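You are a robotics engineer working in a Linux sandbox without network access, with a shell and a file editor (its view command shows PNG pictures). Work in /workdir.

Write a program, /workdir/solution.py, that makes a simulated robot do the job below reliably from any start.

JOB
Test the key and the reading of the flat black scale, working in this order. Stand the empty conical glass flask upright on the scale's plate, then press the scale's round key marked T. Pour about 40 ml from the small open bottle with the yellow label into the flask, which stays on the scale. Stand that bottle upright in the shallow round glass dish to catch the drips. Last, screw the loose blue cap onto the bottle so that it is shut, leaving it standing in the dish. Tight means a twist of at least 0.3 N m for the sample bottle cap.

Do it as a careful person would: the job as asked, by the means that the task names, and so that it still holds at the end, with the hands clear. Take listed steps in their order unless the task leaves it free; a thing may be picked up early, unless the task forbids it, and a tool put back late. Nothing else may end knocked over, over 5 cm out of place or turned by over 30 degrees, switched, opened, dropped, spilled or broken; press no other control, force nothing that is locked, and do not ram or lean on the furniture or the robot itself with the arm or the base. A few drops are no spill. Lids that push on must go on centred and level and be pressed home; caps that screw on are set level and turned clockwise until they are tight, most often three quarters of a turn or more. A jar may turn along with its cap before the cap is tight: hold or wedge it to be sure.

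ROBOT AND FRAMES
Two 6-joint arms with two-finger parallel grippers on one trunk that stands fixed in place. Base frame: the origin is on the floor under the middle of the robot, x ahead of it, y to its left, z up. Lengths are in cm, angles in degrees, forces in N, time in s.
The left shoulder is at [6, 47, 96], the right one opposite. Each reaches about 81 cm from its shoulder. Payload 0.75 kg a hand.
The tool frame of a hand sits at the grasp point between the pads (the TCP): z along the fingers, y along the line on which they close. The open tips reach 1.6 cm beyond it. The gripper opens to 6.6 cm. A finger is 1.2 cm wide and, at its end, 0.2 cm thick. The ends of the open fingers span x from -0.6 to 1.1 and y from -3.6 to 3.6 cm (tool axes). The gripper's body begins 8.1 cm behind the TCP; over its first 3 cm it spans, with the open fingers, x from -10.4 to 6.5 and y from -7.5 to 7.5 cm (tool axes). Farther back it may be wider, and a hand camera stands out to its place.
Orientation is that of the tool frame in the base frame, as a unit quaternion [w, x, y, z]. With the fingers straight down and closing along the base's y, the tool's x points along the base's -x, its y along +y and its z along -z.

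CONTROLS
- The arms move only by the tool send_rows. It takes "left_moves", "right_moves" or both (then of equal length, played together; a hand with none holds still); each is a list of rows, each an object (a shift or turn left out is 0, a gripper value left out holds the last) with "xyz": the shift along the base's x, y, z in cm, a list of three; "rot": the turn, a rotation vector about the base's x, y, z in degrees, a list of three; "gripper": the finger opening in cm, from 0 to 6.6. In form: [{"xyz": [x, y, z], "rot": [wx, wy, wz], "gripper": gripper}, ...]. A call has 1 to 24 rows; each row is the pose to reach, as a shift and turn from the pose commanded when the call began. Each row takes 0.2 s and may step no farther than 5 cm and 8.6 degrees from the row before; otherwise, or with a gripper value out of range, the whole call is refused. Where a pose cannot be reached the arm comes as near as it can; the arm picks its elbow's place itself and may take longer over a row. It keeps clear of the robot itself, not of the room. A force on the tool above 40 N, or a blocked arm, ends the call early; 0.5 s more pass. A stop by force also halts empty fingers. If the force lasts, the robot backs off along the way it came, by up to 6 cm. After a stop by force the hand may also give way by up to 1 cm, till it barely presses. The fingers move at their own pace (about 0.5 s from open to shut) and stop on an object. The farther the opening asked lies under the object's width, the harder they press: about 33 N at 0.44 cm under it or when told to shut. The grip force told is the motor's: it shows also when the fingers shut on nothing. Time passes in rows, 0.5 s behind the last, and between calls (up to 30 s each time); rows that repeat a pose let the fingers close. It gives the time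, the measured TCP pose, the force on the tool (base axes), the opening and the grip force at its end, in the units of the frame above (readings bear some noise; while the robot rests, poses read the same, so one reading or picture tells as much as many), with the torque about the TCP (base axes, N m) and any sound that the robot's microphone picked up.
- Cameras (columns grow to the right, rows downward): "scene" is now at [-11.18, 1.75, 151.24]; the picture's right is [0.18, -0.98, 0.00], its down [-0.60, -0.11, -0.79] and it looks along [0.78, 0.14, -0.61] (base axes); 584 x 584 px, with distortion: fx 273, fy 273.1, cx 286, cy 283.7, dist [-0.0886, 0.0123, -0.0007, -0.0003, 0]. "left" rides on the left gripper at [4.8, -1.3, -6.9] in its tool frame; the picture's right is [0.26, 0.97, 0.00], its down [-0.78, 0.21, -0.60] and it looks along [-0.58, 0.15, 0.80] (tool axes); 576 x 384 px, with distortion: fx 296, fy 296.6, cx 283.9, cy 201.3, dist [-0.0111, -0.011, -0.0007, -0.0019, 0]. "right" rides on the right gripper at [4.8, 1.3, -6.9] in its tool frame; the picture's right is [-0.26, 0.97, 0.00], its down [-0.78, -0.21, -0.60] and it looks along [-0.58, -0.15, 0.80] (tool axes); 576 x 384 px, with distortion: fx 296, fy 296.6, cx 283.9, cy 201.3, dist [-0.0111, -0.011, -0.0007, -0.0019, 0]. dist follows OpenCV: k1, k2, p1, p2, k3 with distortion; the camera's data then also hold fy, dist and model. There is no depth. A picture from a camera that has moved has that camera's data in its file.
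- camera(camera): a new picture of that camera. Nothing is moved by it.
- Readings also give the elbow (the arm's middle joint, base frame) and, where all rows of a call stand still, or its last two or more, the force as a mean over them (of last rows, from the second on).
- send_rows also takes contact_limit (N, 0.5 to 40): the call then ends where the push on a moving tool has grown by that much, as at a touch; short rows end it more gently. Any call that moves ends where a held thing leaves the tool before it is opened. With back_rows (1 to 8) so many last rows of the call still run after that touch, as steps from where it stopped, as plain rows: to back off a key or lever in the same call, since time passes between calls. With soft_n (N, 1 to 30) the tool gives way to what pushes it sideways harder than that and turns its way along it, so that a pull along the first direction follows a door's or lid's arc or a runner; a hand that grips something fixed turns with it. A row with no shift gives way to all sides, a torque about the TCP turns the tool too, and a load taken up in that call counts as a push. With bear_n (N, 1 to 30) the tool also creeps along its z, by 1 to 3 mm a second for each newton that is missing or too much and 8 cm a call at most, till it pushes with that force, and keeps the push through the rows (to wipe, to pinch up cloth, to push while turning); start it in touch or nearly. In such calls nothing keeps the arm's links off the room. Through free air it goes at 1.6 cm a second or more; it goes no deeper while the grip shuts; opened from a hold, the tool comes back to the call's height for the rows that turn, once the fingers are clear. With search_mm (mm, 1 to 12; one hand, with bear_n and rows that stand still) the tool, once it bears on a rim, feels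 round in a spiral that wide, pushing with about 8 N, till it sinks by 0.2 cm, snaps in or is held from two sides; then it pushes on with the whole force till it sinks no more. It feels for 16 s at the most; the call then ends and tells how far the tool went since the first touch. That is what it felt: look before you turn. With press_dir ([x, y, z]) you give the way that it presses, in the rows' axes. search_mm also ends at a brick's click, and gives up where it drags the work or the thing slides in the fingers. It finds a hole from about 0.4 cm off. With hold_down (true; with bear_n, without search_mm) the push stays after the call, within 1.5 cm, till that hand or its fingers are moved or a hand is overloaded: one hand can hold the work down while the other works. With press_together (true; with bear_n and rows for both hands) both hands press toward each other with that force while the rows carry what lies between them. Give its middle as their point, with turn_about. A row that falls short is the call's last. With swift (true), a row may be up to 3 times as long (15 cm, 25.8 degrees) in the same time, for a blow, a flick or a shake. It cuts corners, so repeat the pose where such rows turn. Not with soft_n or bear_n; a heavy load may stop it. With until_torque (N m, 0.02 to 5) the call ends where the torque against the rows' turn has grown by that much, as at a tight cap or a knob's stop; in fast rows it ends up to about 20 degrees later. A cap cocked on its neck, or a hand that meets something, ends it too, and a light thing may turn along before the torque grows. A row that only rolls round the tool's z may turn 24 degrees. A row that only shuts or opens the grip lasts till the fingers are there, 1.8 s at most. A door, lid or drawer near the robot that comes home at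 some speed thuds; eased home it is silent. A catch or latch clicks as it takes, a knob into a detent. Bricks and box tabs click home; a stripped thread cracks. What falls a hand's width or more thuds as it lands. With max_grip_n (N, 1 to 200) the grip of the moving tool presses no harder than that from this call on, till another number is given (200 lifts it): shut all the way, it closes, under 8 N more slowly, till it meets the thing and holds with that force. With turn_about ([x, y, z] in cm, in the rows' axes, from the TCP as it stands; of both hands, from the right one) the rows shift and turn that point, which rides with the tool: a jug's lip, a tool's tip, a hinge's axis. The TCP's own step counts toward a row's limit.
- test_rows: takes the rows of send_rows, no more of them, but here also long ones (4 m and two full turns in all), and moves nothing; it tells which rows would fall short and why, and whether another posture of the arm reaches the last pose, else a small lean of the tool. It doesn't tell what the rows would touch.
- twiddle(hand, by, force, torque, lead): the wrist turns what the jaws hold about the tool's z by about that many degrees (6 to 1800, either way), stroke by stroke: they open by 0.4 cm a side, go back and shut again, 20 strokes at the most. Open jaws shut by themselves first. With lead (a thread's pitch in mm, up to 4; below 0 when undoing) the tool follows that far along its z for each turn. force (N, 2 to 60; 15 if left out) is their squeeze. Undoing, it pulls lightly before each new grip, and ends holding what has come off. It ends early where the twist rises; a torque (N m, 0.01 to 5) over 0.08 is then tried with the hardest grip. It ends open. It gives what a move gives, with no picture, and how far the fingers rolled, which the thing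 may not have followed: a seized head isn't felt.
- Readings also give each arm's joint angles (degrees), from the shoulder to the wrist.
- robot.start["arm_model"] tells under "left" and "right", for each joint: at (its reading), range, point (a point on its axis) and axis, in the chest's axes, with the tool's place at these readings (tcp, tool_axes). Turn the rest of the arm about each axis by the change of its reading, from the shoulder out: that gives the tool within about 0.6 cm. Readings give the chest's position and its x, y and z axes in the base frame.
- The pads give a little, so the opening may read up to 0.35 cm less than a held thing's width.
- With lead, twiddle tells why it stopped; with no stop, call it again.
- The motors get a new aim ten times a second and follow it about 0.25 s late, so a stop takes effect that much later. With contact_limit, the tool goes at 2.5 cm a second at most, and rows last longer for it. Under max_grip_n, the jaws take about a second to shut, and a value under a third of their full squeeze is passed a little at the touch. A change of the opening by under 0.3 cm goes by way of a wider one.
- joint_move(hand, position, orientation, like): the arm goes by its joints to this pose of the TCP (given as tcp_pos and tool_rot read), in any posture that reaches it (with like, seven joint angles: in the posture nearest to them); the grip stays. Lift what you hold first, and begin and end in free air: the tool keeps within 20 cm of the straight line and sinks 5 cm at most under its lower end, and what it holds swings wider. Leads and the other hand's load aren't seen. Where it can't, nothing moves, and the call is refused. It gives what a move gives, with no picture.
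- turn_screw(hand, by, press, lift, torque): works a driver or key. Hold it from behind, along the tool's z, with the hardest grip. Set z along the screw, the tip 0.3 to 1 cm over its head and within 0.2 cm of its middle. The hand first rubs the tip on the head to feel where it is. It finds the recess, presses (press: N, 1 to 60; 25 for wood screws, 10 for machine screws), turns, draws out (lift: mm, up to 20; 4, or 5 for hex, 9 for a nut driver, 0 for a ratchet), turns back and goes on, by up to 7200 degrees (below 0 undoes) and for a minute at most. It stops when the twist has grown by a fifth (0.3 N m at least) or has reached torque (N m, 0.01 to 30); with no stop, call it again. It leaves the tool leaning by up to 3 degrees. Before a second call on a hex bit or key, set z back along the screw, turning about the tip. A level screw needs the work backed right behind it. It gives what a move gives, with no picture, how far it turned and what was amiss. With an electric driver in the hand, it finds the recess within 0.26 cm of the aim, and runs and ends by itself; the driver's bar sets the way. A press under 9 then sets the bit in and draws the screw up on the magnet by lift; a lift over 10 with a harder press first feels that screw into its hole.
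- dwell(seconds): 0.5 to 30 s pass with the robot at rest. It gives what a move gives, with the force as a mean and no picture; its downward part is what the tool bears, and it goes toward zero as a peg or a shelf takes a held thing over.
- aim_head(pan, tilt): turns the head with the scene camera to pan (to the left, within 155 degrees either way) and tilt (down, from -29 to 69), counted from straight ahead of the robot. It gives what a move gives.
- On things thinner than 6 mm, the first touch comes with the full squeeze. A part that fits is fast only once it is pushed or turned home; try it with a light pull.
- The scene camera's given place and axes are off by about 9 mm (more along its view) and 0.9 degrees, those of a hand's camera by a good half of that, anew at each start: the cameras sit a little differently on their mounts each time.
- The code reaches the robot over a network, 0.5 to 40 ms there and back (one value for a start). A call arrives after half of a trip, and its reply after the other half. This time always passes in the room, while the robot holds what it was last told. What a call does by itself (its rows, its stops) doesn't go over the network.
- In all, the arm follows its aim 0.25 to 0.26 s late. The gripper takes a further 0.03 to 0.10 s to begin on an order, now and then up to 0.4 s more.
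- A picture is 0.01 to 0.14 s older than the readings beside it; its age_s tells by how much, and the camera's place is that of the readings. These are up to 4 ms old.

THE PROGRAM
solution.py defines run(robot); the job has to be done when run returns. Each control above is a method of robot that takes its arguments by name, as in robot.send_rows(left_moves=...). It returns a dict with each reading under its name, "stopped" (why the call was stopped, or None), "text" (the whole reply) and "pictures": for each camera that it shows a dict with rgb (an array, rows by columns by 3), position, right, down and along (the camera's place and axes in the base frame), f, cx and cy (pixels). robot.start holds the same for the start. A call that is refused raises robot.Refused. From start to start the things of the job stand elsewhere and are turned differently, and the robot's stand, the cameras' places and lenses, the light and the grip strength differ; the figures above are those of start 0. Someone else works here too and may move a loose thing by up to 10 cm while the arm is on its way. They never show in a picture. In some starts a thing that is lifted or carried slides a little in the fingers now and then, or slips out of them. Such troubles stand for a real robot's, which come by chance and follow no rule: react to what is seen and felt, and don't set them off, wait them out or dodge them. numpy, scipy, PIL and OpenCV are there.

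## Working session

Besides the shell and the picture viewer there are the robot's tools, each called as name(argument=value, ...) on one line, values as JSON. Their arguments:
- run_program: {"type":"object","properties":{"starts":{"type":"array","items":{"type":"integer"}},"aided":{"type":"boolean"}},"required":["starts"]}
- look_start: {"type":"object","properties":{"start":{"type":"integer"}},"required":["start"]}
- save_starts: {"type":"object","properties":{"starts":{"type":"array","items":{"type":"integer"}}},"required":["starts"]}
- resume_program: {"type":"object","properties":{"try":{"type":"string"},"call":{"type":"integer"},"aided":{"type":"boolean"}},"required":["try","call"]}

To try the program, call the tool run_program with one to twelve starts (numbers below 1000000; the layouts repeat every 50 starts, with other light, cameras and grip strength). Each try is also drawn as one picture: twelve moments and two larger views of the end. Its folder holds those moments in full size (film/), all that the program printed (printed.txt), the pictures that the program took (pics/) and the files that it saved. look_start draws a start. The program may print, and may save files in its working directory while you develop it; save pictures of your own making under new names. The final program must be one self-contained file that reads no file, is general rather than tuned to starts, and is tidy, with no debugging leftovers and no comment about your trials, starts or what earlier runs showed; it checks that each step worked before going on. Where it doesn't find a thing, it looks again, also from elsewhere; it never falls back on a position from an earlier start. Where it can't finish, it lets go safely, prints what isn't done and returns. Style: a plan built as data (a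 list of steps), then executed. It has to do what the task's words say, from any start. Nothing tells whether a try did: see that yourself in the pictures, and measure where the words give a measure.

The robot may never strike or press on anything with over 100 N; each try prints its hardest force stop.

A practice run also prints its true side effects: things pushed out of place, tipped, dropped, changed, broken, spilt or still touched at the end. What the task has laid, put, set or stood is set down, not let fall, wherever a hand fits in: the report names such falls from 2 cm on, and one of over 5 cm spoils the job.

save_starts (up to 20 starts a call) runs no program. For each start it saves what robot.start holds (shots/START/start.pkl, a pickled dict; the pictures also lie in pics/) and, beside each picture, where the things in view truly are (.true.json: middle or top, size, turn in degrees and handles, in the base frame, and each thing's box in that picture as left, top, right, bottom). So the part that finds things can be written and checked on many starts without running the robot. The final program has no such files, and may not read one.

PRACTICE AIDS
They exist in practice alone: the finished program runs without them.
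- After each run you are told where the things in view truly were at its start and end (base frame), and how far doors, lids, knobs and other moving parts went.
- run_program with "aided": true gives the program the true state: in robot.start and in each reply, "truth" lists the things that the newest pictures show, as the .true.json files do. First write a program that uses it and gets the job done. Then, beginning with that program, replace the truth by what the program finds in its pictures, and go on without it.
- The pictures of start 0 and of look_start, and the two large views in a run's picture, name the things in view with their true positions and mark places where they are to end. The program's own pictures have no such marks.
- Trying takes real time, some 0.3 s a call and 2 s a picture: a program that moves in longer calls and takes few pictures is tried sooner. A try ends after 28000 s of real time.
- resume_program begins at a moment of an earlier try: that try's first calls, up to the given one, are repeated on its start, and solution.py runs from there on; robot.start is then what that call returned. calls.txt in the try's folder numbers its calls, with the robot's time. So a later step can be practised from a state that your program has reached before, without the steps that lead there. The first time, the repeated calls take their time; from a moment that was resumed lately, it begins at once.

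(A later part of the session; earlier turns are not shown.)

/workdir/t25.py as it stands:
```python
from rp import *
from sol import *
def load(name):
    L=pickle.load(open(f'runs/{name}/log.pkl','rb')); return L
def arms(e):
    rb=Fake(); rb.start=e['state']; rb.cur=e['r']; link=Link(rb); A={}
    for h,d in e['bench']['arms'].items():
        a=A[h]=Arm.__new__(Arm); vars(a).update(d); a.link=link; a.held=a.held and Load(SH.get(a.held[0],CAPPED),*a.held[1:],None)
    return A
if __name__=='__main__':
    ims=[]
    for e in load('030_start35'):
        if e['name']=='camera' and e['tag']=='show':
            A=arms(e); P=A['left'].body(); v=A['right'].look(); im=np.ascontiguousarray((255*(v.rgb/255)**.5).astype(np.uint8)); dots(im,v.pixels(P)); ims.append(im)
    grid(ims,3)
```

run_program(starts=[185,83,151,153,158,162,163,169,171,177,186,188], aided=true)

```text
start 185: the program ran to its end; ended at 581 s after 341 calls; force stops 0; side effects: none; picture: runs/044_start185/film.png
truly, at the start (base frame, cm): conical flask middle [42.4, 9.6, 97.2], turned 36.0 degrees; bench scale pan top [50.8, -10.0, 91.8], turned -90.0 degrees; bench scale tare button middle [40.4, -15.5, 91.9], slid to -0.0 (shut 0.0, open 0.2); sample bottle middle [55.0, -34.6, 94.7], turned 61.0 degrees; glass dish middle [41.9, -35.9, 90.7], turned -95.0 degrees; hood light switch middle [50.9, 35.0, 130.0], turned to 14.0 degrees (shut -14.0, open 14.0); fan switch middle [50.9, 35.0, 137.0], turned to 14.0 degrees (shut -14.0, open 14.0); sample bottle cap middle [32.5, -15.0, 91.2], turned -90.0 degrees
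truly, at the end (base frame, cm): conical flask middle [50.7, -9.8, 99.0], turned 32.0 degrees; bench scale pan top [50.8, -10.0, 91.8], turned -90.0 degrees; bench scale tare button middle [40.4, -15.5, 91.9], slid to -0.0 (shut 0.0, open 0.2); sample bottle middle [41.8, -36.5, 95.1], turned 76.0 degrees; glass dish middle [42.1, -36.0, 90.7], turned -94.0 degrees; sample bottle cap middle [41.8, -36.5, 98.9], turned -108.0 degrees; hood light switch middle [50.9, 35.0, 130.0], turned to 14.0 degrees (shut -14.0, open 14.0); fan switch middle [50.9, 35.0, 137.0], turned to 14.0 degrees (shut -14.0, open 14.0); waste bottle cap middle [71.5, 11.5, 106.4], turned -90.0 degrees; memory module middle [67.9, -52.8, 91.9], turned -116.0 degrees; bench scale middle [49.0, -10.0, 90.9], turned -90.0 degrees; memory module middle [68.5, -54.0, 91.9], turned -116.0 degrees; memory module middle [68.8, -55.9, 93.3], turned -116.0 degrees; waste bottle middle [71.5, 11.5, 98.6], turned -90.0 degrees; memory module middle [66.2, -24.5, 90.5], turned -85.0 degrees; wash bottle middle [72.6, 22.5, 100.5], turned -30.0 degrees
truly, parts that move: bench scale tare button slides from 0 (shut) to 2 (open) mm: -0 at the start, -0 to 0.9 on the way, -0 at the end; hood light switch turns from -14 (shut) to 14 (open) degrees: 14 at the start, 14 to 14 on the way, 14 at the end; fan switch turns from -14 (shut) to 14 (open) degrees: 14 at the start, 14 to 14 on the way, 14 at the end; stirrer speed dial turns from 0 (shut) to 270 (open) degrees: 0 at the start, 0 to 0 on the way, 0 at the end
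The scale shows 42 g.
The cap is tight after 356 degrees; the wrist reads 0.60 N m.
The flask stands on the scale, which shows 42 g.
The job is done.

start 83: the program ran to its end; ended at 497 s after 296 calls; force stops 0; side effects: none; picture: runs/044_start83/film.png
truly, at the start (base frame, cm): conical flask middle [48.5, 29.2, 97.2], turned 63.0 degrees; bench scale pan top [45.8, 10.0, 91.8], turned -90.0 degrees; bench scale tare button middle [35.4, 4.5, 91.9], slid to -0.0 (shut 0.0, open 0.2); sample bottle middle [34.7, -3.8, 94.7], turned -74.0 degrees; glass dish middle [37.9, -13.7, 90.7], turned 21.0 degrees; hood light switch middle [45.9, 55.0, 130.0], turned to 14.0 degrees (shut -14.0, open 14.0); fan switch middle [45.9, 55.0, 137.0], turned to 14.0 degrees (shut -14.0, open 14.0); waste bottle cap middle [66.5, 31.5, 106.4], turned -90.0 degrees; memory module middle [63.8, -35.9, 93.3], turned -116.0 degrees; flow cell middle [66.8, -47.8, 94.3], turned -112.0 degrees; laptop memory module middle [58.6, -65.7, 90.5], turned 72.0 degrees; thin PTFE tubing middle [68.2, -52.7, 97.2]; memory module middle [60.1, -64.0, 90.2], turned -99.0 degrees; memory module middle [62.9, -32.8, 91.9], turned -116.0 degrees; white vent plug middle [70.8, -40.2, 103.4], turned -90.0 degrees; memory module middle [63.5, -34.0, 91.9], turned -116.0 degrees
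truly, at the end (base frame, cm): conical flask middle [45.1, 9.1, 99.0], turned 42.0 degrees; bench scale pan top [45.8, 10.0, 91.8], turned -90.0 degrees; bench scale tare button middle [35.4, 4.5, 91.9], slid to -0.0 (shut 0.0, open 0.2); sample bottle middle [37.7, -12.5, 95.1], turned -104.0 degrees; glass dish middle [37.7, -13.0, 90.7], turned 12.0 degrees; sample bottle cap middle [37.7, -12.5, 98.9], turned -99.0 degrees; hood light switch middle [45.9, 55.0, 130.0], turned to 14.0 degrees (shut -14.0, open 14.0); fan switch middle [45.9, 55.0, 137.0], turned to 14.0 degrees (shut -14.0, open 14.0); waste bottle cap middle [66.5, 31.5, 106.4], turned -90.0 degrees; memory module middle [62.9, -32.8, 91.9], turned -116.0 degrees; bench scale middle [44.0, 10.0, 90.9], turned -90.0 degrees; memory module middle [63.5, -34.0, 91.9], turned -116.0 degrees; memory module middle [63.8, -35.9, 93.3], turned -116.0 degrees; waste bottle middle [66.5, 31.5, 98.6], turned -90.0 degrees; memory module middle [61.2, -4.5, 90.5], turned -85.0 degrees; wash bottle middle [67.6, 42.5, 100.5], turned -30.0 degrees
truly, parts that move: bench scale tare button slides from 0 (shut) to 2 (open) mm: -0 at the start, -0 to 1.9 on the way, -0 at the end; hood light switch turns from -14 (shut) to 14 (open) degrees: 14 at the start, 14 to 14 on the way, 14 at the end; fan switch turns from -14 (shut) to 14 (open) degrees: 14 at the start, 14 to 14 on the way, 14 at the end; stirrer speed dial turns from 0 (shut) to 270 (open) degrees: 0 at the start, 0 to 0 on the way, 0 at the end; stirrer switch turns from -14 (shut) to 14 (open) degrees: -14 at the start, -14 to -14 on the way, -14 at the end; right waste cupboard door turns from 0 (shut) to 108 (open) degrees: 0 at the start,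 0 to 0 on the way, 0 at the end
The scale shows 40 g.
The cap is tight after 385 degrees; the wrist reads 0.64 N m.
The flask stands on the scale, which shows 40 g.
The job is done.

start 151: the program ran to its end; ended at 499 s after 332 calls; force stops 0; side effects: sample bottle tipped; spilled 58 ml or g; something was spilt; picture: runs/044_start151/film.png
truly, at the start (base frame, cm): conical flask middle [38.6, 15.3, 97.2], turned 138.0 degrees; bench scale pan top [50.8, -10.0, 91.8], turned -90.0 degrees; sample bottle middle [51.8, -33.6, 94.7], turned -120.0 degrees; glass dish middle [35.6, -26.6, 90.7], turned -119.0 degrees; hood light switch middle [50.9, 35.0, 130.0], turned to 14.0 degrees (shut -14.0, open 14.0); fan switch middle [50.9, 35.0, 137.0], turned to 14.0 degrees (shut -14.0, open 14.0); sample bottle cap middle [32.5, -15.0, 91.2], turned -90.0 degrees
truly, at the end (base frame, cm): conical flask middle [50.5, -10.1, 99.0], turned 132.0 degrees; bench scale pan top [50.8, -10.0, 91.8], turned -90.0 degrees; bench scale tare button middle [40.4, -15.5, 91.9], slid to -0.0 (shut 0.0, open 0.2); sample bottle middle [59.0, -37.3, 93.2], turned -111.0 degrees; glass dish middle [35.6, -26.6, 90.7], turned -119.0 degrees; hood light switch middle [50.9, 35.0, 130.0], turned to 14.0 degrees (shut -14.0, open 14.0); fan switch middle [50.9, 35.0, 137.0], turned to 14.0 degrees (shut -14.0, open 14.0); sample bottle cap middle [32.5, -15.0, 91.2], turned -90.0 degrees; waste bottle cap middle [71.5, 11.5, 106.4], turned -90.0 degrees; memory module middle [67.9, -52.8, 91.9], turned -116.0 degrees; bench scale middle [49.0, -10.0, 90.9], turned -90.0 degrees; waste bottle middle [71.5, 11.5, 98.6], turned -90.0 degrees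; memory module middle [68.5, -54.0, 91.9], turned -116.0 degrees; memory module middle [68.8, -55.9, 93.3], turned -116.0 degrees; wash bottle middle [72.6, 22.5, 100.5], turned -30.0 degrees; memory module middle [66.2, -24.5, 90.5], turned -85.0 degrees
truly, parts that move: hood light switch turns from -14 (shut) to 14 (open) degrees: 14 at the start, 14 to 14 on the way, 14 at the end; fan switch turns from -14 (shut) to 14 (open) degrees: 14 at the start, 14 to 14 on the way, 14 at the end; bench scale tare button slides from 0 (shut) to 2 (open) mm: -0 at the start, -0 to 1.3 on the way, -0 at the end; stirrer speed dial turns from 0 (shut) to 270 (open) degrees: 0 at the start, 0 to 0 on the way, 0 at the end
Could not pour about 40 ml into the flask: the flask is out of place.
Could not pour about 40 ml into the flask: the right arm stopped in row 15 (right hand): the held thing left the tool; the commanded pose is now the measured one.
Could not pour about 40 ml into the flask: the bottle is not to be seen.
Could not pour about 40 ml into the flask: the bottle is not to be seen.
Could not pour about 40 ml into the flask: the bottle is not to be seen.
Could not pour about 40 ml into the flask: the bottle is not to be seen.
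Not done: pour about 40 ml into the flask; stand the bottle in the dish; set the cap on the bottle; bring the dish within reach of both hands; screw the cap tight; push the dish back to its place; look the work over; move the hands clear.

start 153: the program ran to its end; ended at 546 s after 320 calls; force stops 0; side effects: none; picture: runs/044_start153/film.png
truly, at the start (base frame, cm): conical flask middle [38.1, 20.9, 97.2], turned 56.0 degrees; bench scale pan top [45.8, 5.0, 91.8], turned -90.0 degrees; bench scale tare button middle [35.4, -0.5, 91.9], slid to -0.0 (shut 0.0, open 0.2); sample bottle middle [50.5, -23.8, 94.7], turned 35.0 degrees; glass dish middle [28.6, -25.1, 90.7], turned 89.0 degrees; hood light switch middle [45.9, 50.0, 130.0], turned to 14.0 degrees (shut -14.0, open 14.0); fan switch middle [45.9, 50.0, 137.0], turned to 14.0 degrees (shut -14.0, open 14.0); memory module middle [63.8, -40.9, 93.3], turned -116.0 degrees; memory module middle [62.9, -37.8, 91.9], turned -116.0 degrees; memory module middle [63.5, -39.0, 91.9], turned -116.0 degrees; flow cell middle [66.8, -52.8, 94.3], turned -112.0 degrees; memory module middle [64.9, -41.3, 92.0], turned -116.0 degrees; white vent plug middle [70.8, -45.2, 103.4], turned -90.0 degrees; waste bottle cap middle [66.5, 26.5, 106.4], turned -90.0 degrees; white vent plug middle [70.0, -40.0, 101.4], turned -90.0 degrees; slotted board rack middle [64.4, -39.7, 91.5], turned -116.0 degrees
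truly, at the end (base frame, cm): conical flask middle [45.7, 4.8, 99.0], turned 49.0 degrees; bench scale pan top [45.8, 5.0, 91.8], turned -90.0 degrees; bench scale tare button middle [35.4, -0.5, 91.9], slid to -0.0 (shut 0.0, open 0.2); sample bottle middle [29.0, -25.1, 95.1], turned 28.0 degrees; glass dish middle [28.9, -24.9, 90.7], turned 83.0 degrees; sample bottle cap middle [29.0, -25.1, 98.9], turned -133.0 degrees; hood light switch middle [45.9, 50.0, 130.0], turned to 14.0 degrees (shut -14.0, open 14.0); fan switch middle [45.9, 50.0, 137.0], turned to 14.0 degrees (shut -14.0, open 14.0); waste bottle cap middle [66.5, 26.5, 106.4], turned -90.0 degrees; memory module middle [62.9, -37.8, 91.9], turned -116.0 degrees; bench scale middle [44.0, 5.0, 90.9], turned -90.0 degrees; memory module middle [63.5, -39.0, 91.9], turned -116.0 degrees; memory module middle [63.8, -40.9, 93.3], turned -116.0 degrees; waste bottle middle [66.5, 26.5, 98.6], turned -90.0 degrees; memory module middle [61.2, -9.5, 90.5], turned -85.0 degrees; wash bottle middle [67.6, 37.5, 100.5], turned -30.0 degrees
truly, parts that move: bench scale tare button slides from 0 (shut) to 2 (open) mm: -0 at the start, -0 to 1.9 on the way, -0 at the end; hood light switch turns from -14 (shut) to 14 (open) degrees: 14 at the start, 14 to 14 on the way, 14 at the end; fan switch turns from -14 (shut) to 14 (open) degrees: 14 at the start, 14 to 14 on the way, 14 at the end
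The scale shows 41 g.
The cap is tight after 383 degrees; the wrist reads 0.58 N m.
The flask stands on the scale, which shows 41 g.
The job is done.

start 158: the program ran to its end; ended at 533 s after 318 calls; force stops 0; side effects: none; picture: runs/044_start158/film.png
truly, at the start (base frame, cm): conical flask middle [47.1, 18.9, 97.2], turned -14.0 degrees; bench scale pan top [45.8, 0.0, 91.8], turned -90.0 degrees; bench scale tare button middle [35.4, -5.5, 91.9], slid to -0.0 (shut 0.0, open 0.2); sample bottle middle [47.5, -25.5, 94.7], turned 10.0 degrees; glass dish middle [30.7, -15.9, 90.7], turned -39.0 degrees; hood light switch middle [45.9, 45.0, 130.0], turned to 14.0 degrees (shut -14.0, open 14.0); memory module middle [63.8, -45.9, 93.3], turned -116.0 degrees; memory module middle [62.9, -42.8, 91.9], turned -116.0 degrees; memory module middle [63.5, -44.0, 91.9], turned -116.0 degrees; memory module middle [64.9, -46.3, 92.0], turned -116.0 degrees; white vent plug middle [70.0, -45.0, 101.4], turned -90.0 degrees; slotted board rack middle [64.4, -44.7, 91.5], turned -116.0 degrees; white vent plug middle [70.8, -50.2, 103.4], turned -90.0 degrees; bluish PTFE tubing middle [71.9, -43.5, 105.7]; flow cell middle [66.8, -57.8, 94.3], turned -112.0 degrees; memory module middle [66.9, -44.7, 91.9], turned -116.0 degrees
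truly, at the end (base frame, cm): conical flask middle [46.0, -0.1, 99.0], turned -30.0 degrees; bench scale pan top [45.8, 0.0, 91.8], turned -90.0 degrees; bench scale tare button middle [35.4, -5.5, 91.9], slid to -0.0 (shut 0.0, open 0.2); sample bottle middle [30.9, -15.7, 95.1], turned 27.0 degrees; glass dish middle [30.8, -16.0, 90.7], turned -37.0 degrees; sample bottle cap middle [30.9, -15.7, 98.9], turned -106.0 degrees; hood light switch middle [45.9, 45.0, 130.0], turned to 14.0 degrees (shut -14.0, open 14.0); waste bottle cap middle [66.5, 21.5, 106.4], turned -90.0 degrees; memory module middle [62.9, -42.8, 91.9], turned -116.0 degrees; bench scale middle [44.0, 0.0, 90.9], turned -90.0 degrees; memory module middle [63.5, -44.0, 91.9], turned -116.0 degrees; waste bottle middle [66.5, 21.5, 98.6], turned -90.0 degrees; memory module middle [63.8, -45.9, 93.3], turned -116.0 degrees; wash bottle middle [67.6, 32.5, 100.5], turned -30.0 degrees; memory module middle [61.2, -14.5, 90.5], turned -85.0 degrees; slotted board rack middle [64.4, -44.7, 91.5], turned -116.0 degrees
truly, parts that move: bench scale tare button slides from 0 (shut) to 2 (open) mm: -0 at the start, -0 to 1.6 on the way, -0 at the end; hood light switch turns from -14 (shut) to 14 (open) degrees: 14 at the start, 14 to 14 on the way, 14 at the end; stirrer switch turns from -14 (shut) to 14 (open) degrees: -14 at the start, -14 to -14 on the way, -14 at the end; stirrer speed dial turns from 0 (shut) to 270 (open) degrees: 0 at the start, 0 to 0 on the way, 0 at the end; right waste cupboard door turns from 0 (shut) to 108 (open) degrees: 0 at the start, 0 to 0 on the way, 0 at the end
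The scale shows 41 g.
The cap is tight after 366 degrees; the wrist reads 0.57 N m.
The flask stands on the scale, which shows 41 g.
The job is done.

start 162: the program ran to its end; ended at 581 s after 344 calls; force stops 0; side effects: none; picture: runs/044_start162/film.png
truly, at the start (base frame, cm): conical flask middle [52.8, 19.2, 97.2], turned 51.0 degrees; bench scale pan top [60.8, 0.0, 91.8], turned -90.0 degrees; bench scale tare button middle [50.4, -5.5, 91.9], slid to -0.0 (shut 0.0, open 0.2); sample bottle middle [62.7, -29.6, 94.7], turned 51.0 degrees; glass dish middle [46.8, -27.6, 90.7], turned -65.0 degrees; hood light switch middle [60.9, 45.0, 130.0], turned to 14.0 degrees (shut -14.0, open 14.0); fan switch middle [60.9, 45.0, 137.0], turned to 14.0 degrees (shut -14.0, open 14.0)
truly, at the end (base frame, cm): conical flask middle [57.9, -2.1, 99.0], turned 40.0 degrees; bench scale pan top [60.8, 0.0, 91.8], turned -90.0 degrees; bench scale tare button middle [50.4, -5.5, 91.9], slid to -0.0 (shut 0.0, open 0.2); sample bottle middle [47.2, -27.5, 95.1], turned 29.0 degrees; glass dish middle [46.9, -26.9, 90.7], turned -66.0 degrees; sample bottle cap middle [47.2, -27.5, 98.9], turned -106.0 degrees; hood light switch middle [60.9, 45.0, 130.0], turned to 14.0 degrees (shut -14.0, open 14.0); fan switch middle [60.9, 45.0, 137.0], turned to 14.0 degrees (shut -14.0, open 14.0); waste bottle cap middle [81.5, 21.5, 106.4], turned -90.0 degrees; memory module middle [77.9, -42.8, 91.9], turned -116.0 degrees; bench scale middle [59.0, 0.0, 90.9], turned -90.0 degrees; memory module middle [78.5, -44.0, 91.9], turned -116.0 degrees; waste bottle middle [81.5, 21.5, 98.6], turned -90.0 degrees; memory module middle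 [78.8, -45.9, 93.3], turned -116.0 degrees; memory module middle [76.2, -14.5, 90.5], turned -85.0 degrees; wash bottle middle [82.6, 32.5, 100.5], turned -30.0 degrees
truly, parts that move: bench scale tare button slides from 0 (shut) to 2 (open) mm: -0 at the start, -0 to 2 on the way, -0 at the end; hood light switch turns from -14 (shut) to 14 (open) degrees: 14 at the start, 14 to 14 on the way, 14 at the end; fan switch turns from -14 (shut) to 14 (open) degrees: 14 at the start, 14 to 14 on the way, 14 at the end; right waste cupboard door turns from 0 (shut) to 108 (open) degrees: 0 at the start, 0 to 0 on the way, 0 at the end
The scale shows 40 g.
The cap is tight after 354 degrees; the wrist reads 0.59 N m.
The flask stands on the scale, which shows 40 g.
The job is done.

start 163: the program ran to its end; ended at 577 s after 352 calls; force stops 0; side effects: none; picture: runs/044_start163/film.png
truly, at the start (base frame, cm): conical flask middle [43.2, 28.8, 97.2], turned 28.0 degrees; bench scale pan top [50.8, 0.0, 91.8], turned -90.0 degrees; bench scale tare button middle [40.4, -5.5, 91.9], slid to -0.0 (shut 0.0, open 0.2); sample bottle middle [50.2, -16.9, 94.7], turned 156.0 degrees; glass dish middle [44.5, -26.2, 90.7], turned -176.0 degrees; hood light switch middle [50.9, 45.0, 130.0], turned to 14.0 degrees (shut -14.0, open 14.0); fan switch middle [50.9, 45.0, 137.0], turned to 14.0 degrees (shut -14.0, open 14.0); memory module middle [68.8, -45.9, 93.3], turned -116.0 degrees; memory module middle [67.9, -42.8, 91.9], turned -116.0 degrees
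truly, at the end (base frame, cm): conical flask middle [50.7, -0.3, 99.0], turned 7.0 degrees; bench scale pan top [50.8, 0.0, 91.8], turned -90.0 degrees; bench scale tare button middle [40.4, -5.5, 91.9], slid to -0.0 (shut 0.0, open 0.2); sample bottle middle [44.9, -26.1, 95.1], turned 146.0 degrees; glass dish middle [44.9, -25.6, 90.7], turned 179.0 degrees; sample bottle cap middle [44.9, -26.1, 98.9], turned -129.0 degrees; hood light switch middle [50.9, 45.0, 130.0], turned to 14.0 degrees (shut -14.0, open 14.0); fan switch middle [50.9, 45.0, 137.0], turned to 14.0 degrees (shut -14.0, open 14.0); waste bottle cap middle [71.5, 21.5, 106.4], turned -90.0 degrees; memory module middle [67.9, -42.8, 91.9], turned -116.0 degrees; bench scale middle [49.0, 0.0, 90.9], turned -90.0 degrees; memory module middle [68.5, -44.0, 91.9], turned -116.0 degrees; memory module middle [68.8, -45.9, 93.3], turned -116.0 degrees; waste bottle middle [71.5, 21.5, 98.6], turned -90.0 degrees; memory module middle [66.2, -14.5, 90.5], turned -85.0 degrees; wash bottle middle [72.6, 32.5, 100.5], turned -30.0 degrees
truly, parts that move: bench scale tare button slides from 0 (shut) to 2 (open) mm: -0 at the start, -0 to 1.8 on the way, -0 at the end; hood light switch turns from -14 (shut) to 14 (open) degrees: 14 at the start, 14 to 14 on the way, 14 at the end; fan switch turns from -14 (shut) to 14 (open) degrees: 14 at the start, 14 to 14 on the way, 14 at the end; stirrer speed dial turns from 0 (shut) to 270 (open) degrees: 0 at the start, 0 to 0 on the way, 0 at the end
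The scale shows 40 g.
The cap is tight after 371 degrees; the wrist reads 0.58 N m.
The flask stands on the scale, which shows 40 g.
The job is done.

start 169: the program ran to its end; ended at 591 s after 352 calls; force stops 0; side effects: none; picture: runs/044_start169/film.png
truly, at the start (base frame, cm): conical flask middle [48.5, 25.0, 97.2], turned 143.0 degrees; bench scale pan top [55.8, -5.0, 91.8], turned -90.0 degrees; sample bottle middle [58.8, -20.1, 94.7], turned -162.0 degrees; glass dish middle [45.5, -34.8, 90.7], turned -78.0 degrees; hood light switch middle [55.9, 40.0, 130.0], turned to 14.0 degrees (shut -14.0, open 14.0); fan switch middle [55.9, 40.0, 137.0], turned to 14.0 degrees (shut -14.0, open 14.0); sample bottle cap middle [37.5, -10.0, 91.2], turned -90.0 degrees
truly, at the end (base frame, cm): conical flask middle [56.2, -5.0, 99.0], turned 128.0 degrees; bench scale pan top [55.8, -5.0, 91.8], turned -90.0 degrees; bench scale tare button middle [45.4, -10.5, 91.9], slid to -0.0 (shut 0.0, open 0.2); sample bottle middle [46.1, -35.2, 95.1], turned -175.0 degrees; glass dish middle [46.2, -34.7, 90.7], turned -77.0 degrees; sample bottle cap middle [46.1, -35.2, 98.9], turned -116.0 degrees; hood light switch middle [55.9, 40.0, 130.0], turned to 14.0 degrees (shut -14.0, open 14.0); fan switch middle [55.9, 40.0, 137.0], turned to 14.0 degrees (shut -14.0, open 14.0); waste bottle cap middle [76.5, 16.5, 106.4], turned -90.0 degrees; memory module middle [72.9, -47.8, 91.9], turned -116.0 degrees; bench scale middle [54.0, -5.0, 90.9], turned -90.0 degrees; memory module middle [73.5, -49.0, 91.9], turned -116.0 degrees; waste bottle middle [76.5, 16.5, 98.6], turned -90.0 degrees; memory module middle [73.8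, -50.9, 93.3], turned -116.0 degrees; wash bottle middle [77.6, 27.5, 100.5], turned -30.0 degrees; memory module middle [71.2, -19.5, 90.5], turned -85.0 degrees
truly, parts that move: hood light switch turns from -14 (shut) to 14 (open) degrees: 14 at the start, 14 to 14 on the way, 14 at the end; fan switch turns from -14 (shut) to 14 (open) degrees: 14 at the start, 14 to 14 on the way, 14 at the end; bench scale tare button slides from 0 (shut) to 2 (open) mm: -0 at the start, -0 to 0.9 on the way, -0 at the end; stirrer speed dial turns from 0 (shut) to 270 (open) degrees: 0 at the start, 0 to 0 on the way, 0 at the end; right waste cupboard door turns from 0 (shut) to 108 (open) degrees: 0 at the start, 0 to 0 on the way, 0 at the end
The scale shows 42 g.
The cap is tight after 353 degrees; the wrist reads 0.57 N m.
The flask stands on the scale, which shows 42 g.
The job is done.

start 171: the program ran to its end; ended at 553 s after 330 calls; force stops 0; side effects: none; picture: runs/044_start171/film.png
truly, at the start (base frame, cm): conical flask middle [38.7, 22.3, 97.2], turned 77.0 degrees; bench scale pan top [45.8, -5.0, 91.8], turned -90.0 degrees; bench scale tare button middle [35.4, -10.5, 91.9], slid to -0.0 (shut 0.0, open 0.2); sample bottle middle [50.7, -20.2, 94.7], turned 154.0 degrees; glass dish middle [29.2, -28.5, 90.7], turned 159.0 degrees; hood light switch middle [45.9, 40.0, 130.0], turned to 14.0 degrees (shut -14.0, open 14.0); fan switch middle [45.9, 40.0, 137.0], turned to 14.0 degrees (shut -14.0, open 14.0); memory module middle [62.9, -47.8, 91.9], turned -116.0 degrees; memory module middle [63.8, -50.9, 93.3], turned -116.0 degrees; memory module middle [63.5, -49.0, 91.9], turned -116.0 degrees; memory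 module middle [64.9, -51.3, 92.0], turned -116.0 degrees; white vent plug middle [70.0, -50.0, 101.4], turned -90.0 degrees; slotted board rack middle [64.4, -49.7, 91.5], turned -116.0 degrees; white vent plug middle [70.8, -55.2, 103.4], turned -90.0 degrees; memory module middle [66.9, -49.7, 91.9], turned -116.0 degrees; sample bottle cap middle [27.5, -10.0, 91.2], turned -90.0 degrees
truly, at the end (base frame, cm): conical flask middle [45.6, -4.9, 99.0], turned 61.0 degrees; bench scale pan top [45.8, -5.0, 91.8], turned -90.0 degrees; bench scale tare button middle [35.4, -10.5, 91.9], slid to -0.0 (shut 0.0, open 0.2); sample bottle middle [29.7, -28.6, 95.1], turned 160.0 degrees; glass dish middle [30.0, -28.2, 90.7], turned 159.0 degrees; sample bottle cap middle [29.7, -28.6, 98.9], turned -104.0 degrees; hood light switch middle [45.9, 40.0, 130.0], turned to 14.0 degrees (shut -14.0, open 14.0); fan switch middle [45.9, 40.0, 137.0], turned to 14.0 degrees (shut -14.0, open 14.0); waste bottle cap middle [66.5, 16.5, 106.4], turned -90.0 degrees; memory module middle [62.9, -47.8, 91.9], turned -116.0 degrees; bench scale middle [44.0, -5.0, 90.9], turned -90.0 degrees; memory module middle [63.5, -49.0, 91.9], turned -116.0 degrees; waste bottle middle [66.5, 16.5, 98.6], turned -90.0 degrees; memory module middle [63.8, -50.9, 93.3], turned -116.0 degrees; memory module middle [61.2, -19.5, 90.5], turned -85.0 degrees; wash bottle middle [67.6, 27.5, 100.5], turned -30.0 degrees
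truly, parts that move: bench scale tare button slides from 0 (shut) to 2 (open) mm: -0 at the start, -0 to 1.6 on the way, -0 at the end; hood light switch turns from -14 (shut) to 14 (open) degrees: 14 at the start, 14 to 14 on the way, 14 at the end; fan switch turns from -14 (shut) to 14 (open) degrees: 14 at the start, 14 to 14 on the way, 14 at the end; stirrer speed dial turns from 0 (shut) to 270 (open) degrees: 0 at the start, 0 to 0 on the way, 0 at the end; right waste cupboard door turns from 0 (shut) to 108 (open) degrees: 0 at the start, 0 to 0 on the way, 0 at the end
The scale shows 39 g.
The cap is tight after 354 degrees; the wrist reads 0.55 N m.
The flask stands on the scale, which shows 39 g.
The job is done.

start 177: the program ran to its end; ended at 591 s after 348 calls; force stops 0; side effects: none; picture: runs/044_start177/film.png
truly, at the start (base frame, cm): conical flask middle [50.6, 30.8, 97.2], turned 176.0 degrees; bench scale pan top [55.8, 5.0, 91.8], turned -90.0 degrees; bench scale tare button middle [45.4, -0.5, 91.9], slid to -0.0 (shut 0.0, open 0.2); sample bottle middle [46.9, -9.7, 94.7], turned 68.0 degrees; glass dish middle [55.0, -21.3, 90.7], turned 161.0 degrees; hood light switch middle [55.9, 50.0, 130.0], turned to 14.0 degrees (shut -14.0, open 14.0); fan switch middle [55.9, 50.0, 137.0], turned to 14.0 degrees (shut -14.0, open 14.0)
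truly, at the end (base frame, cm): conical flask middle [53.4, 2.7, 99.0], turned 153.0 degrees; bench scale pan top [55.8, 5.0, 91.8], turned -90.0 degrees; bench scale tare button middle [45.4, -0.5, 91.9], slid to -0.0 (shut 0.0, open 0.2); sample bottle middle [54.9, -21.5, 95.1], turned 57.0 degrees; glass dish middle [54.9, -21.4, 90.7], turned 165.0 degrees; sample bottle cap middle [54.9, -21.5, 98.9], turned -131.0 degrees; hood light switch middle [55.9, 50.0, 130.0], turned to 14.0 degrees (shut -14.0, open 14.0); fan switch middle [55.9, 50.0, 137.0], turned to 14.0 degrees (shut -14.0, open 14.0); waste bottle cap middle [76.5, 26.5, 106.4], turned -90.0 degrees; memory module middle [72.9, -37.8, 91.9], turned -116.0 degrees; bench scale middle [54.0, 5.0, 90.9], turned -90.0 degrees; memory module middle [73.5, -39.0, 91.9], turned -116.0 degrees; memory module middle [73.8, -40.9, 93.3], turned -116.0 degrees; waste bottle middle [76.5, 26.5, 98.6], turned -90.0 degrees; memory module middle [71.2, -9.5, 90.5], turned -85.0 degrees; wash bottle middle [77.6, 37.5, 100.5], turned -30.0 degrees
truly, parts that move: bench scale tare button slides from 0 (shut) to 2 (open) mm: -0 at the start, -0 to 1.2 on the way, -0 at the end; hood light switch turns from -14 (shut) to 14 (open) degrees: 14 at the start, 14 to 14 on the way, 14 at the end; fan switch turns from -14 (shut) to 14 (open) degrees: 14 at the start, 14 to 14 on the way, 14 at the end; stirrer switch turns from -14 (shut) to 14 (open) degrees: -14 at the start, -14 to -14 on the way, -14 at the end; stirrer speed dial turns from 0 (shut) to 270 (open) degrees: 0 at the start, 0 to 0 on the way, 0 at the end
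The scale shows 39 g.
The cap is tight after 375 degrees; the wrist reads 0.65 N m.
The flask stands on the scale, which shows 39 g.
The job is done.

start 186: the program ran to its end; ended at 542 s after 323 calls; force stops 0; side effects: none; picture: runs/044_start186/film.png
truly, at the start (base frame, cm): conical flask middle [55.2, 21.5, 97.2], turned -111.0 degrees; bench scale pan top [55.8, 5.0, 91.8], turned -90.0 degrees; bench scale tare button middle [45.4, -0.5, 91.9], slid to -0.0 (shut 0.0, open 0.2); sample bottle middle [60.8, -17.0, 94.7], turned -8.0 degrees; glass dish middle [45.5, -15.1, 90.7], turned 159.0 degrees; hood light switch middle [55.9, 50.0, 130.0], turned to 14.0 degrees (shut -14.0, open 14.0); fan switch middle [55.9, 50.0, 137.0], turned to 14.0 degrees (shut -14.0, open 14.0)
truly, at the end (base frame, cm): conical flask middle [53.1, 2.2, 99.0], turned -123.0 degrees; bench scale pan top [55.8, 5.0, 91.8], turned -90.0 degrees; bench scale tare button middle [45.4, -0.5, 91.9], slid to -0.0 (shut 0.0, open 0.2); sample bottle middle [45.9, -15.3, 95.1], turned -32.0 degrees; glass dish middle [45.5, -15.0, 90.7], turned 159.0 degrees; sample bottle cap middle [45.9, -15.3, 98.9], turned -109.0 degrees; hood light switch middle [55.9, 50.0, 130.0], turned to 14.0 degrees (shut -14.0, open 14.0); fan switch middle [55.9, 50.0, 137.0], turned to 14.0 degrees (shut -14.0, open 14.0); waste bottle cap middle [76.5, 26.5, 106.4], turned -90.0 degrees; memory module middle [72.9, -37.8, 91.9], turned -116.0 degrees; bench scale middle [54.0, 5.0, 90.9], turned -90.0 degrees; memory module middle [73.5, -39.0, 91.9], turned -116.0 degrees; waste bottle middle [76.5, 26.5, 98.6], turned -90.0 degrees; memory module middle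 [73.8, -40.9, 93.3], turned -116.0 degrees; wash bottle middle [77.6, 37.5, 100.5], turned -30.0 degrees; memory module middle [71.2, -9.5, 90.5], turned -85.0 degrees
truly, parts that move: bench scale tare button slides from 0 (shut) to 2 (open) mm: -0 at the start, -0 to 2 on the way, -0 at the end; hood light switch turns from -14 (shut) to 14 (open) degrees: 14 at the start, 14 to 14 on the way, 14 at the end; fan switch turns from -14 (shut) to 14 (open) degrees: 14 at the start, 14 to 14 on the way, 14 at the end; stirrer speed dial turns from 0 (shut) to 270 (open) degrees: 0 at the start, 0 to 0 on the way, 0 at the end; stirrer switch turns from -14 (shut) to 14 (open) degrees: -14 at the start, -14 to -14 on the way, -14 at the end; right waste cupboard door turns from 0 (shut) to 108 (open) degrees: 0 at the start, 0 to 0 on the way, 0 at the end
The scale shows 41 g.
The cap is tight after 355 degrees; the wrist reads 0.65 N m.
The flask stands on the scale, which shows 41 g.
The job is done.

start 188: the program ran to its end; ended at 556 s after 328 calls; force stops 0; side effects: none; picture: runs/044_start188/film.png
truly, at the start (base frame, cm): conical flask middle [40.9, 27.6, 97.2], turned -157.0 degrees; bench scale pan top [50.8, 0.0, 91.8], turned -90.0 degrees; bench scale tare button middle [40.4, -5.5, 91.9], slid to -0.0 (shut 0.0, open 0.2); sample bottle middle [46.0, -19.8, 94.7], turned -14.0 degrees; glass dish middle [30.9, -26.9, 90.7], turned 104.0 degrees; hood light switch middle [50.9, 45.0, 130.0], turned to 14.0 degrees (shut -14.0, open 14.0); fan switch middle [50.9, 45.0, 137.0], turned to 14.0 degrees (shut -14.0, open 14.0); memory module middle [68.8, -45.9, 93.3], turned -116.0 degrees; memory module middle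 [67.9, -42.8, 91.9], turned -116.0 degrees
truly, at the end (base frame, cm): conical flask middle [50.3, 0.1, 99.0], turned -179.0 degrees; bench scale pan top [50.8, 0.0, 91.8], turned -90.0 degrees; bench scale tare button middle [40.4, -5.5, 91.9], slid to -0.0 (shut 0.0, open 0.2); sample bottle middle [31.5, -26.9, 95.1], turned -53.0 degrees; glass dish middle [31.2, -26.7, 90.7], turned 104.0 degrees; sample bottle cap middle [31.5, -26.9, 98.9], turned -99.0 degrees; hood light switch middle [50.9, 45.0, 130.0], turned to 14.0 degrees (shut -14.0, open 14.0); fan switch middle [50.9, 45.0, 137.0], turned to 14.0 degrees (shut -14.0, open 14.0); waste bottle cap middle [71.5, 21.5, 106.4], turned -90.0 degrees; memory module middle [67.9, -42.8, 91.9], turned -116.0 degrees; bench scale middle [49.0, 0.0, 90.9], turned -90.0 degrees; memory module middle [68.5, -44.0, 91.9], turned -116.0 degrees; waste bottle middle [71.5, 21.5, 98.6], turned -90.0 degrees; memory module middle [68.8, -45.9, 93.3], turned -116.0 degrees; memory module middle [66.2, -14.5, 90.5], turned -85.0 degrees; wash bottle middle [72.6, 32.5, 100.5], turned -30.0 degrees
truly, parts that move: bench scale tare button slides from 0 (shut) to 2 (open) mm: -0 at the start, -0 to 2 on the way, -0 at the end; hood light switch turns from -14 (shut) to 14 (open) degrees: 14 at the start, 14 to 14 on the way, 14 at the end; fan switch turns from -14 (shut) to 14 (open) degrees: 14 at the start, 14 to 14 on the way, 14 at the end; stirrer speed dial turns from 0 (shut) to 270 (open) degrees: 0 at the start, 0 to 0 on the way, 0 at the end
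The scale shows 39 g.
The cap is tight after 351 degrees; the wrist reads 0.56 N m.
The flask stands on the scale, which shows 39 g.
The job is done.
```

```bash
cd /workdir && awk '/STEP stand_flask/,/not to be seen/' runs/044_start151/notes.txt | grep -v "fit \|read \|guesses" | cut -c1-150 | head -60; cat slips.py
```

```text
55 112s STEP stand_flask
58 114s   loc stand_flask/pick/take/find/locate_near flask [-10.34  25.38   0.  ] 0.62 err [0.06 0.08 0.05]
58 114s room left [14. 20. 12.] 2.43
60 117s   loc stand_flask/pick/take/confirm/in_place/locate_near flask [-10.26  25.26   0.  ] 0.54 err [ 0.14 -0.04  0.05]
60 117s   loc stand_flask/pick/take/locate_near flask [-10.22  25.26   0.  ] 0.61 err [ 0.18 -0.04  0.05]
64 128s   exact stand_flask/pick/take 1 [ 0.1  -0.07 -0.07]
67 132s room left [20] 1.50
73 146s   exact stand_flask/set_down 4 [ 0.13 -0.07 -0.09]
76 150s down 1.66
77 151s   moved conical flask [-0.7 -0.3 -2.1] 0
83 164s   loc stand_flask/find/locate_near flask [0.74 0.04 1.8 ] 0.58 err [ 0.24 -0.26  0.05]
83 164s STEP press_key
85 166s   loc press_key/flask_shifted/in_place/locate_near flask [0.86 0.08 1.8 ] 0.52 err [ 0.36 -0.22  0.05]
86 168s room right [65  0  0] 2.32
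89 174s   exact press_key 2 [-0.07 -0.01  0.1 ]
90 176s HEARD press_key/play click
96 183s STEP pour
97 183s   loc pour/flask_shifted/in_place/locate_near flask [0.86 0.08 1.8 ] 0.50 err [ 0.36 -0.22  0.05]
100 185s   moved conical flask [-5.2  1.   0. ] 0
102 187s   loc pour/find/locate_near flask [-4.68  1.28  1.8 ] 0.56 err [ 0.02 -0.02  0.05]
104 188s   loc pour/find/locate_near flask [-4.6   1.36  1.8 ] 0.57 err [0.1  0.06 0.05]
104 188s TROUBLE the flask is out of place
104 188s STEP pour
109 199s   loc pour/press_key/stand_flask/pick/take/find/locate_near flask [-4.52  1.12  1.8 ] 0.52 err [ 0.18 -0.18  0.05]
109 199s room left [14. 20. 12.] 2.25
111 201s   loc pour/press_key/stand_flask/pick/take/confirm/in_place/locate_near flask [-4.32  1.16  1.8 ] 0.50 err [ 0.38 -0.14  0.05]
111 201s   loc pour/press_key/stand_flask/pick/take/locate_near flask [-4.4  1.2  1.8] 0.52 err [ 0.3  -0.1   0.05]
117 214s   exact pour/press_key/stand_flask/pick/take 3 [-0.11 -0.01  0.07]
120 218s room left [20] 1.50
125 227s   exact pour/press_key/stand_flask/set_down 4 [-0.11 -0.06 -0.01]
131 234s down 0.20
138 248s   loc pour/press_key/stand_flask/find/locate_near flask [ 1.69 -0.32  1.8 ] 0.58 err [ 0.19 -0.22  0.05]
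140 250s   loc pour/press_key/confirm/in_place/locate_near flask [ 1.85 -0.32  1.8 ] 0.52 err [ 0.35 -0.22  0.05]
141 252s room right [65  0  0] 2.32
144 258s   exact pour/press_key 2 [-0.09  0.04  0.14]
145 260s HEARD pour/press_key/play click
156 271s   loc pour/find/locate_near flask [1.61 0.02 1.8 ] 0.61 err [0.11 0.12 0.05]
159 275s   loc pour/pick/take/find/locate_near bottle [  2.84 -23.62   0.  ] 0.57 err [ 0.04 -0.02 -0.03]
159 275s room right [ 30. -24.   3.] 2.13
161 278s   loc pour/pick/take/confirm/in_place/locate_near bottle [  2.94 -23.54   0.  ] 0.40 err [ 0.14  0.06 -0.03]
161 278s   loc pour/pick/take/locate_near bottle [  2.8  -23.54   0.  ] 0.52 err [ 0.    0.06 -0.03]
167 290s   exact pour/pick/take 3 [ 0.11 -0.09  0.07]
171 293s   held bottle err [-0.01  0.2   0.04] tilt 0.43 0 op 5.5 rel [16.2 -7.3  7.5]
172 297s STOPPED pour/play stopped in row 15 (right hand): the held thing left the tool; the commanded pose is now the measured one
172 297s TROUBLE the right arm stopped in row 15 (right hand): the held thing left the tool; the commanded pose is now the measured one
172 297s STEP pour
177 303s   loc pour/flask_shifted/in_place/locate_near flask [ 1.81 -0.28  1.8 ] 0.49 err [ 0.31 -0.18  0.05]
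182 309s   loc pour/find/locate_near flask [1.61 0.02 1.8 ] 0.61 err [0.11 0.12 0.05]
185 314s   loc pour/pick/take/find/locate_near bottle [  8.27 -26.7    0.  ] 0.23 err [-1.73  0.6   1.47]
187 315s   loc pour/pick/take/find/locate_near bottle [  7.19 -31.82   0.  ] 0.19 err [-2.81 -4.52  1.47]
191 323s   loc pour/pick/take/find/locate_near bottle [  7.38 -31.72   0.  ] 0.20 err [-2.62 -4.42  1.47]
193 324s   loc pour/pick/take/find/locate_near bottle [ 14.24 -23.96   0.  ] 0.21 err [4.24 3.34 1.47]
195 327s   loc pour/pick/take/find/locate_near bottle [  6.9  -26.22   0.  ] 0.28 err [-3.1   1.08  1.47]
199 333s   loc pour/pick/take/find/locate_near bottle [-21.2  -9.8   0. ] 0.22 err [-31.2   17.5    1.47]
201 334s   loc pour/pick/take/find/locate_near bottle [-10.04  -6.6    1.8 ] 0.23 err [-20.04  20.7    3.27]
203 336s   loc pour/pick/take/find/locate_near bottle [-18.38  -8.     0.  ] 0.24 err [-28.38  19.3    1.47]
207 342s   loc pour/pick/take/find/locate_near bottle [-9.32 -6.64  1.8 ] 0.22 err [-19.32  20.66   3.27]
209 344s   loc pour/pick/take/find/locate_near bottle [-18.08  -8.02   0.  ] 0.23 err [-28.08  19.28   1.47]
211 346s   loc pour/pick/take/find/locate_near bottle [-20.74  -8.36   0.  ] 0.21 err [-30.74  18.94   1.47]
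215 352s   loc pour/pick/take/find/locate_near bottle [-9.36 -7.04  1.8 ] 0.22 err [-19.36  20.26   3.27]
"""in-hand slides per run, from the truth"""
from t25 import *
for n in sum((runs(p) for p in sys.argv[1].split(',')),[]):
    last={}; carry=0; t0=0
    for i,e in enumerate(load(n)):
        if not e['bench'] or not e['bench']['arms']: continue
        th={t['name']:t for t in e['r'].get('truth',[])}
        if 'bench scale pan' in th: O=np.array(th['bench scale pan']['top'])-PAN
        for h,a in arms(e).items():
            if not a.held: last.pop(h,None); continue
            nm=NAME[a.held.shape.name]; carry+=e['state']['clock']-t0
            if nm not in th: continue
            tcp,tool=a.pose(); p=(np.array(th[nm]['centre'])-O-tcp)@tool
            if h in last and norm(p-last[h])>.45: d=p-last[h]; print(n,i+1,'%.0fs'%e['state']['clock'],'carry %.0f'%carry,e['tag'][:30],nm,'along %.1f across %.1f'%(d@a.held.axis,np.cross(a.held.axis,d)[1]),'tilt',th[nm]['tilt'],'%.0f'%tilt_of(a.load_pose()[1]),'z %.1f'%(th[nm]['centre'][2]-90),'op',a.read('opening'),a.read('gripper_force'),(e['r']['stopped'] or '')[:40])
            last[h]=p
        t0=e['state']['clock']
```

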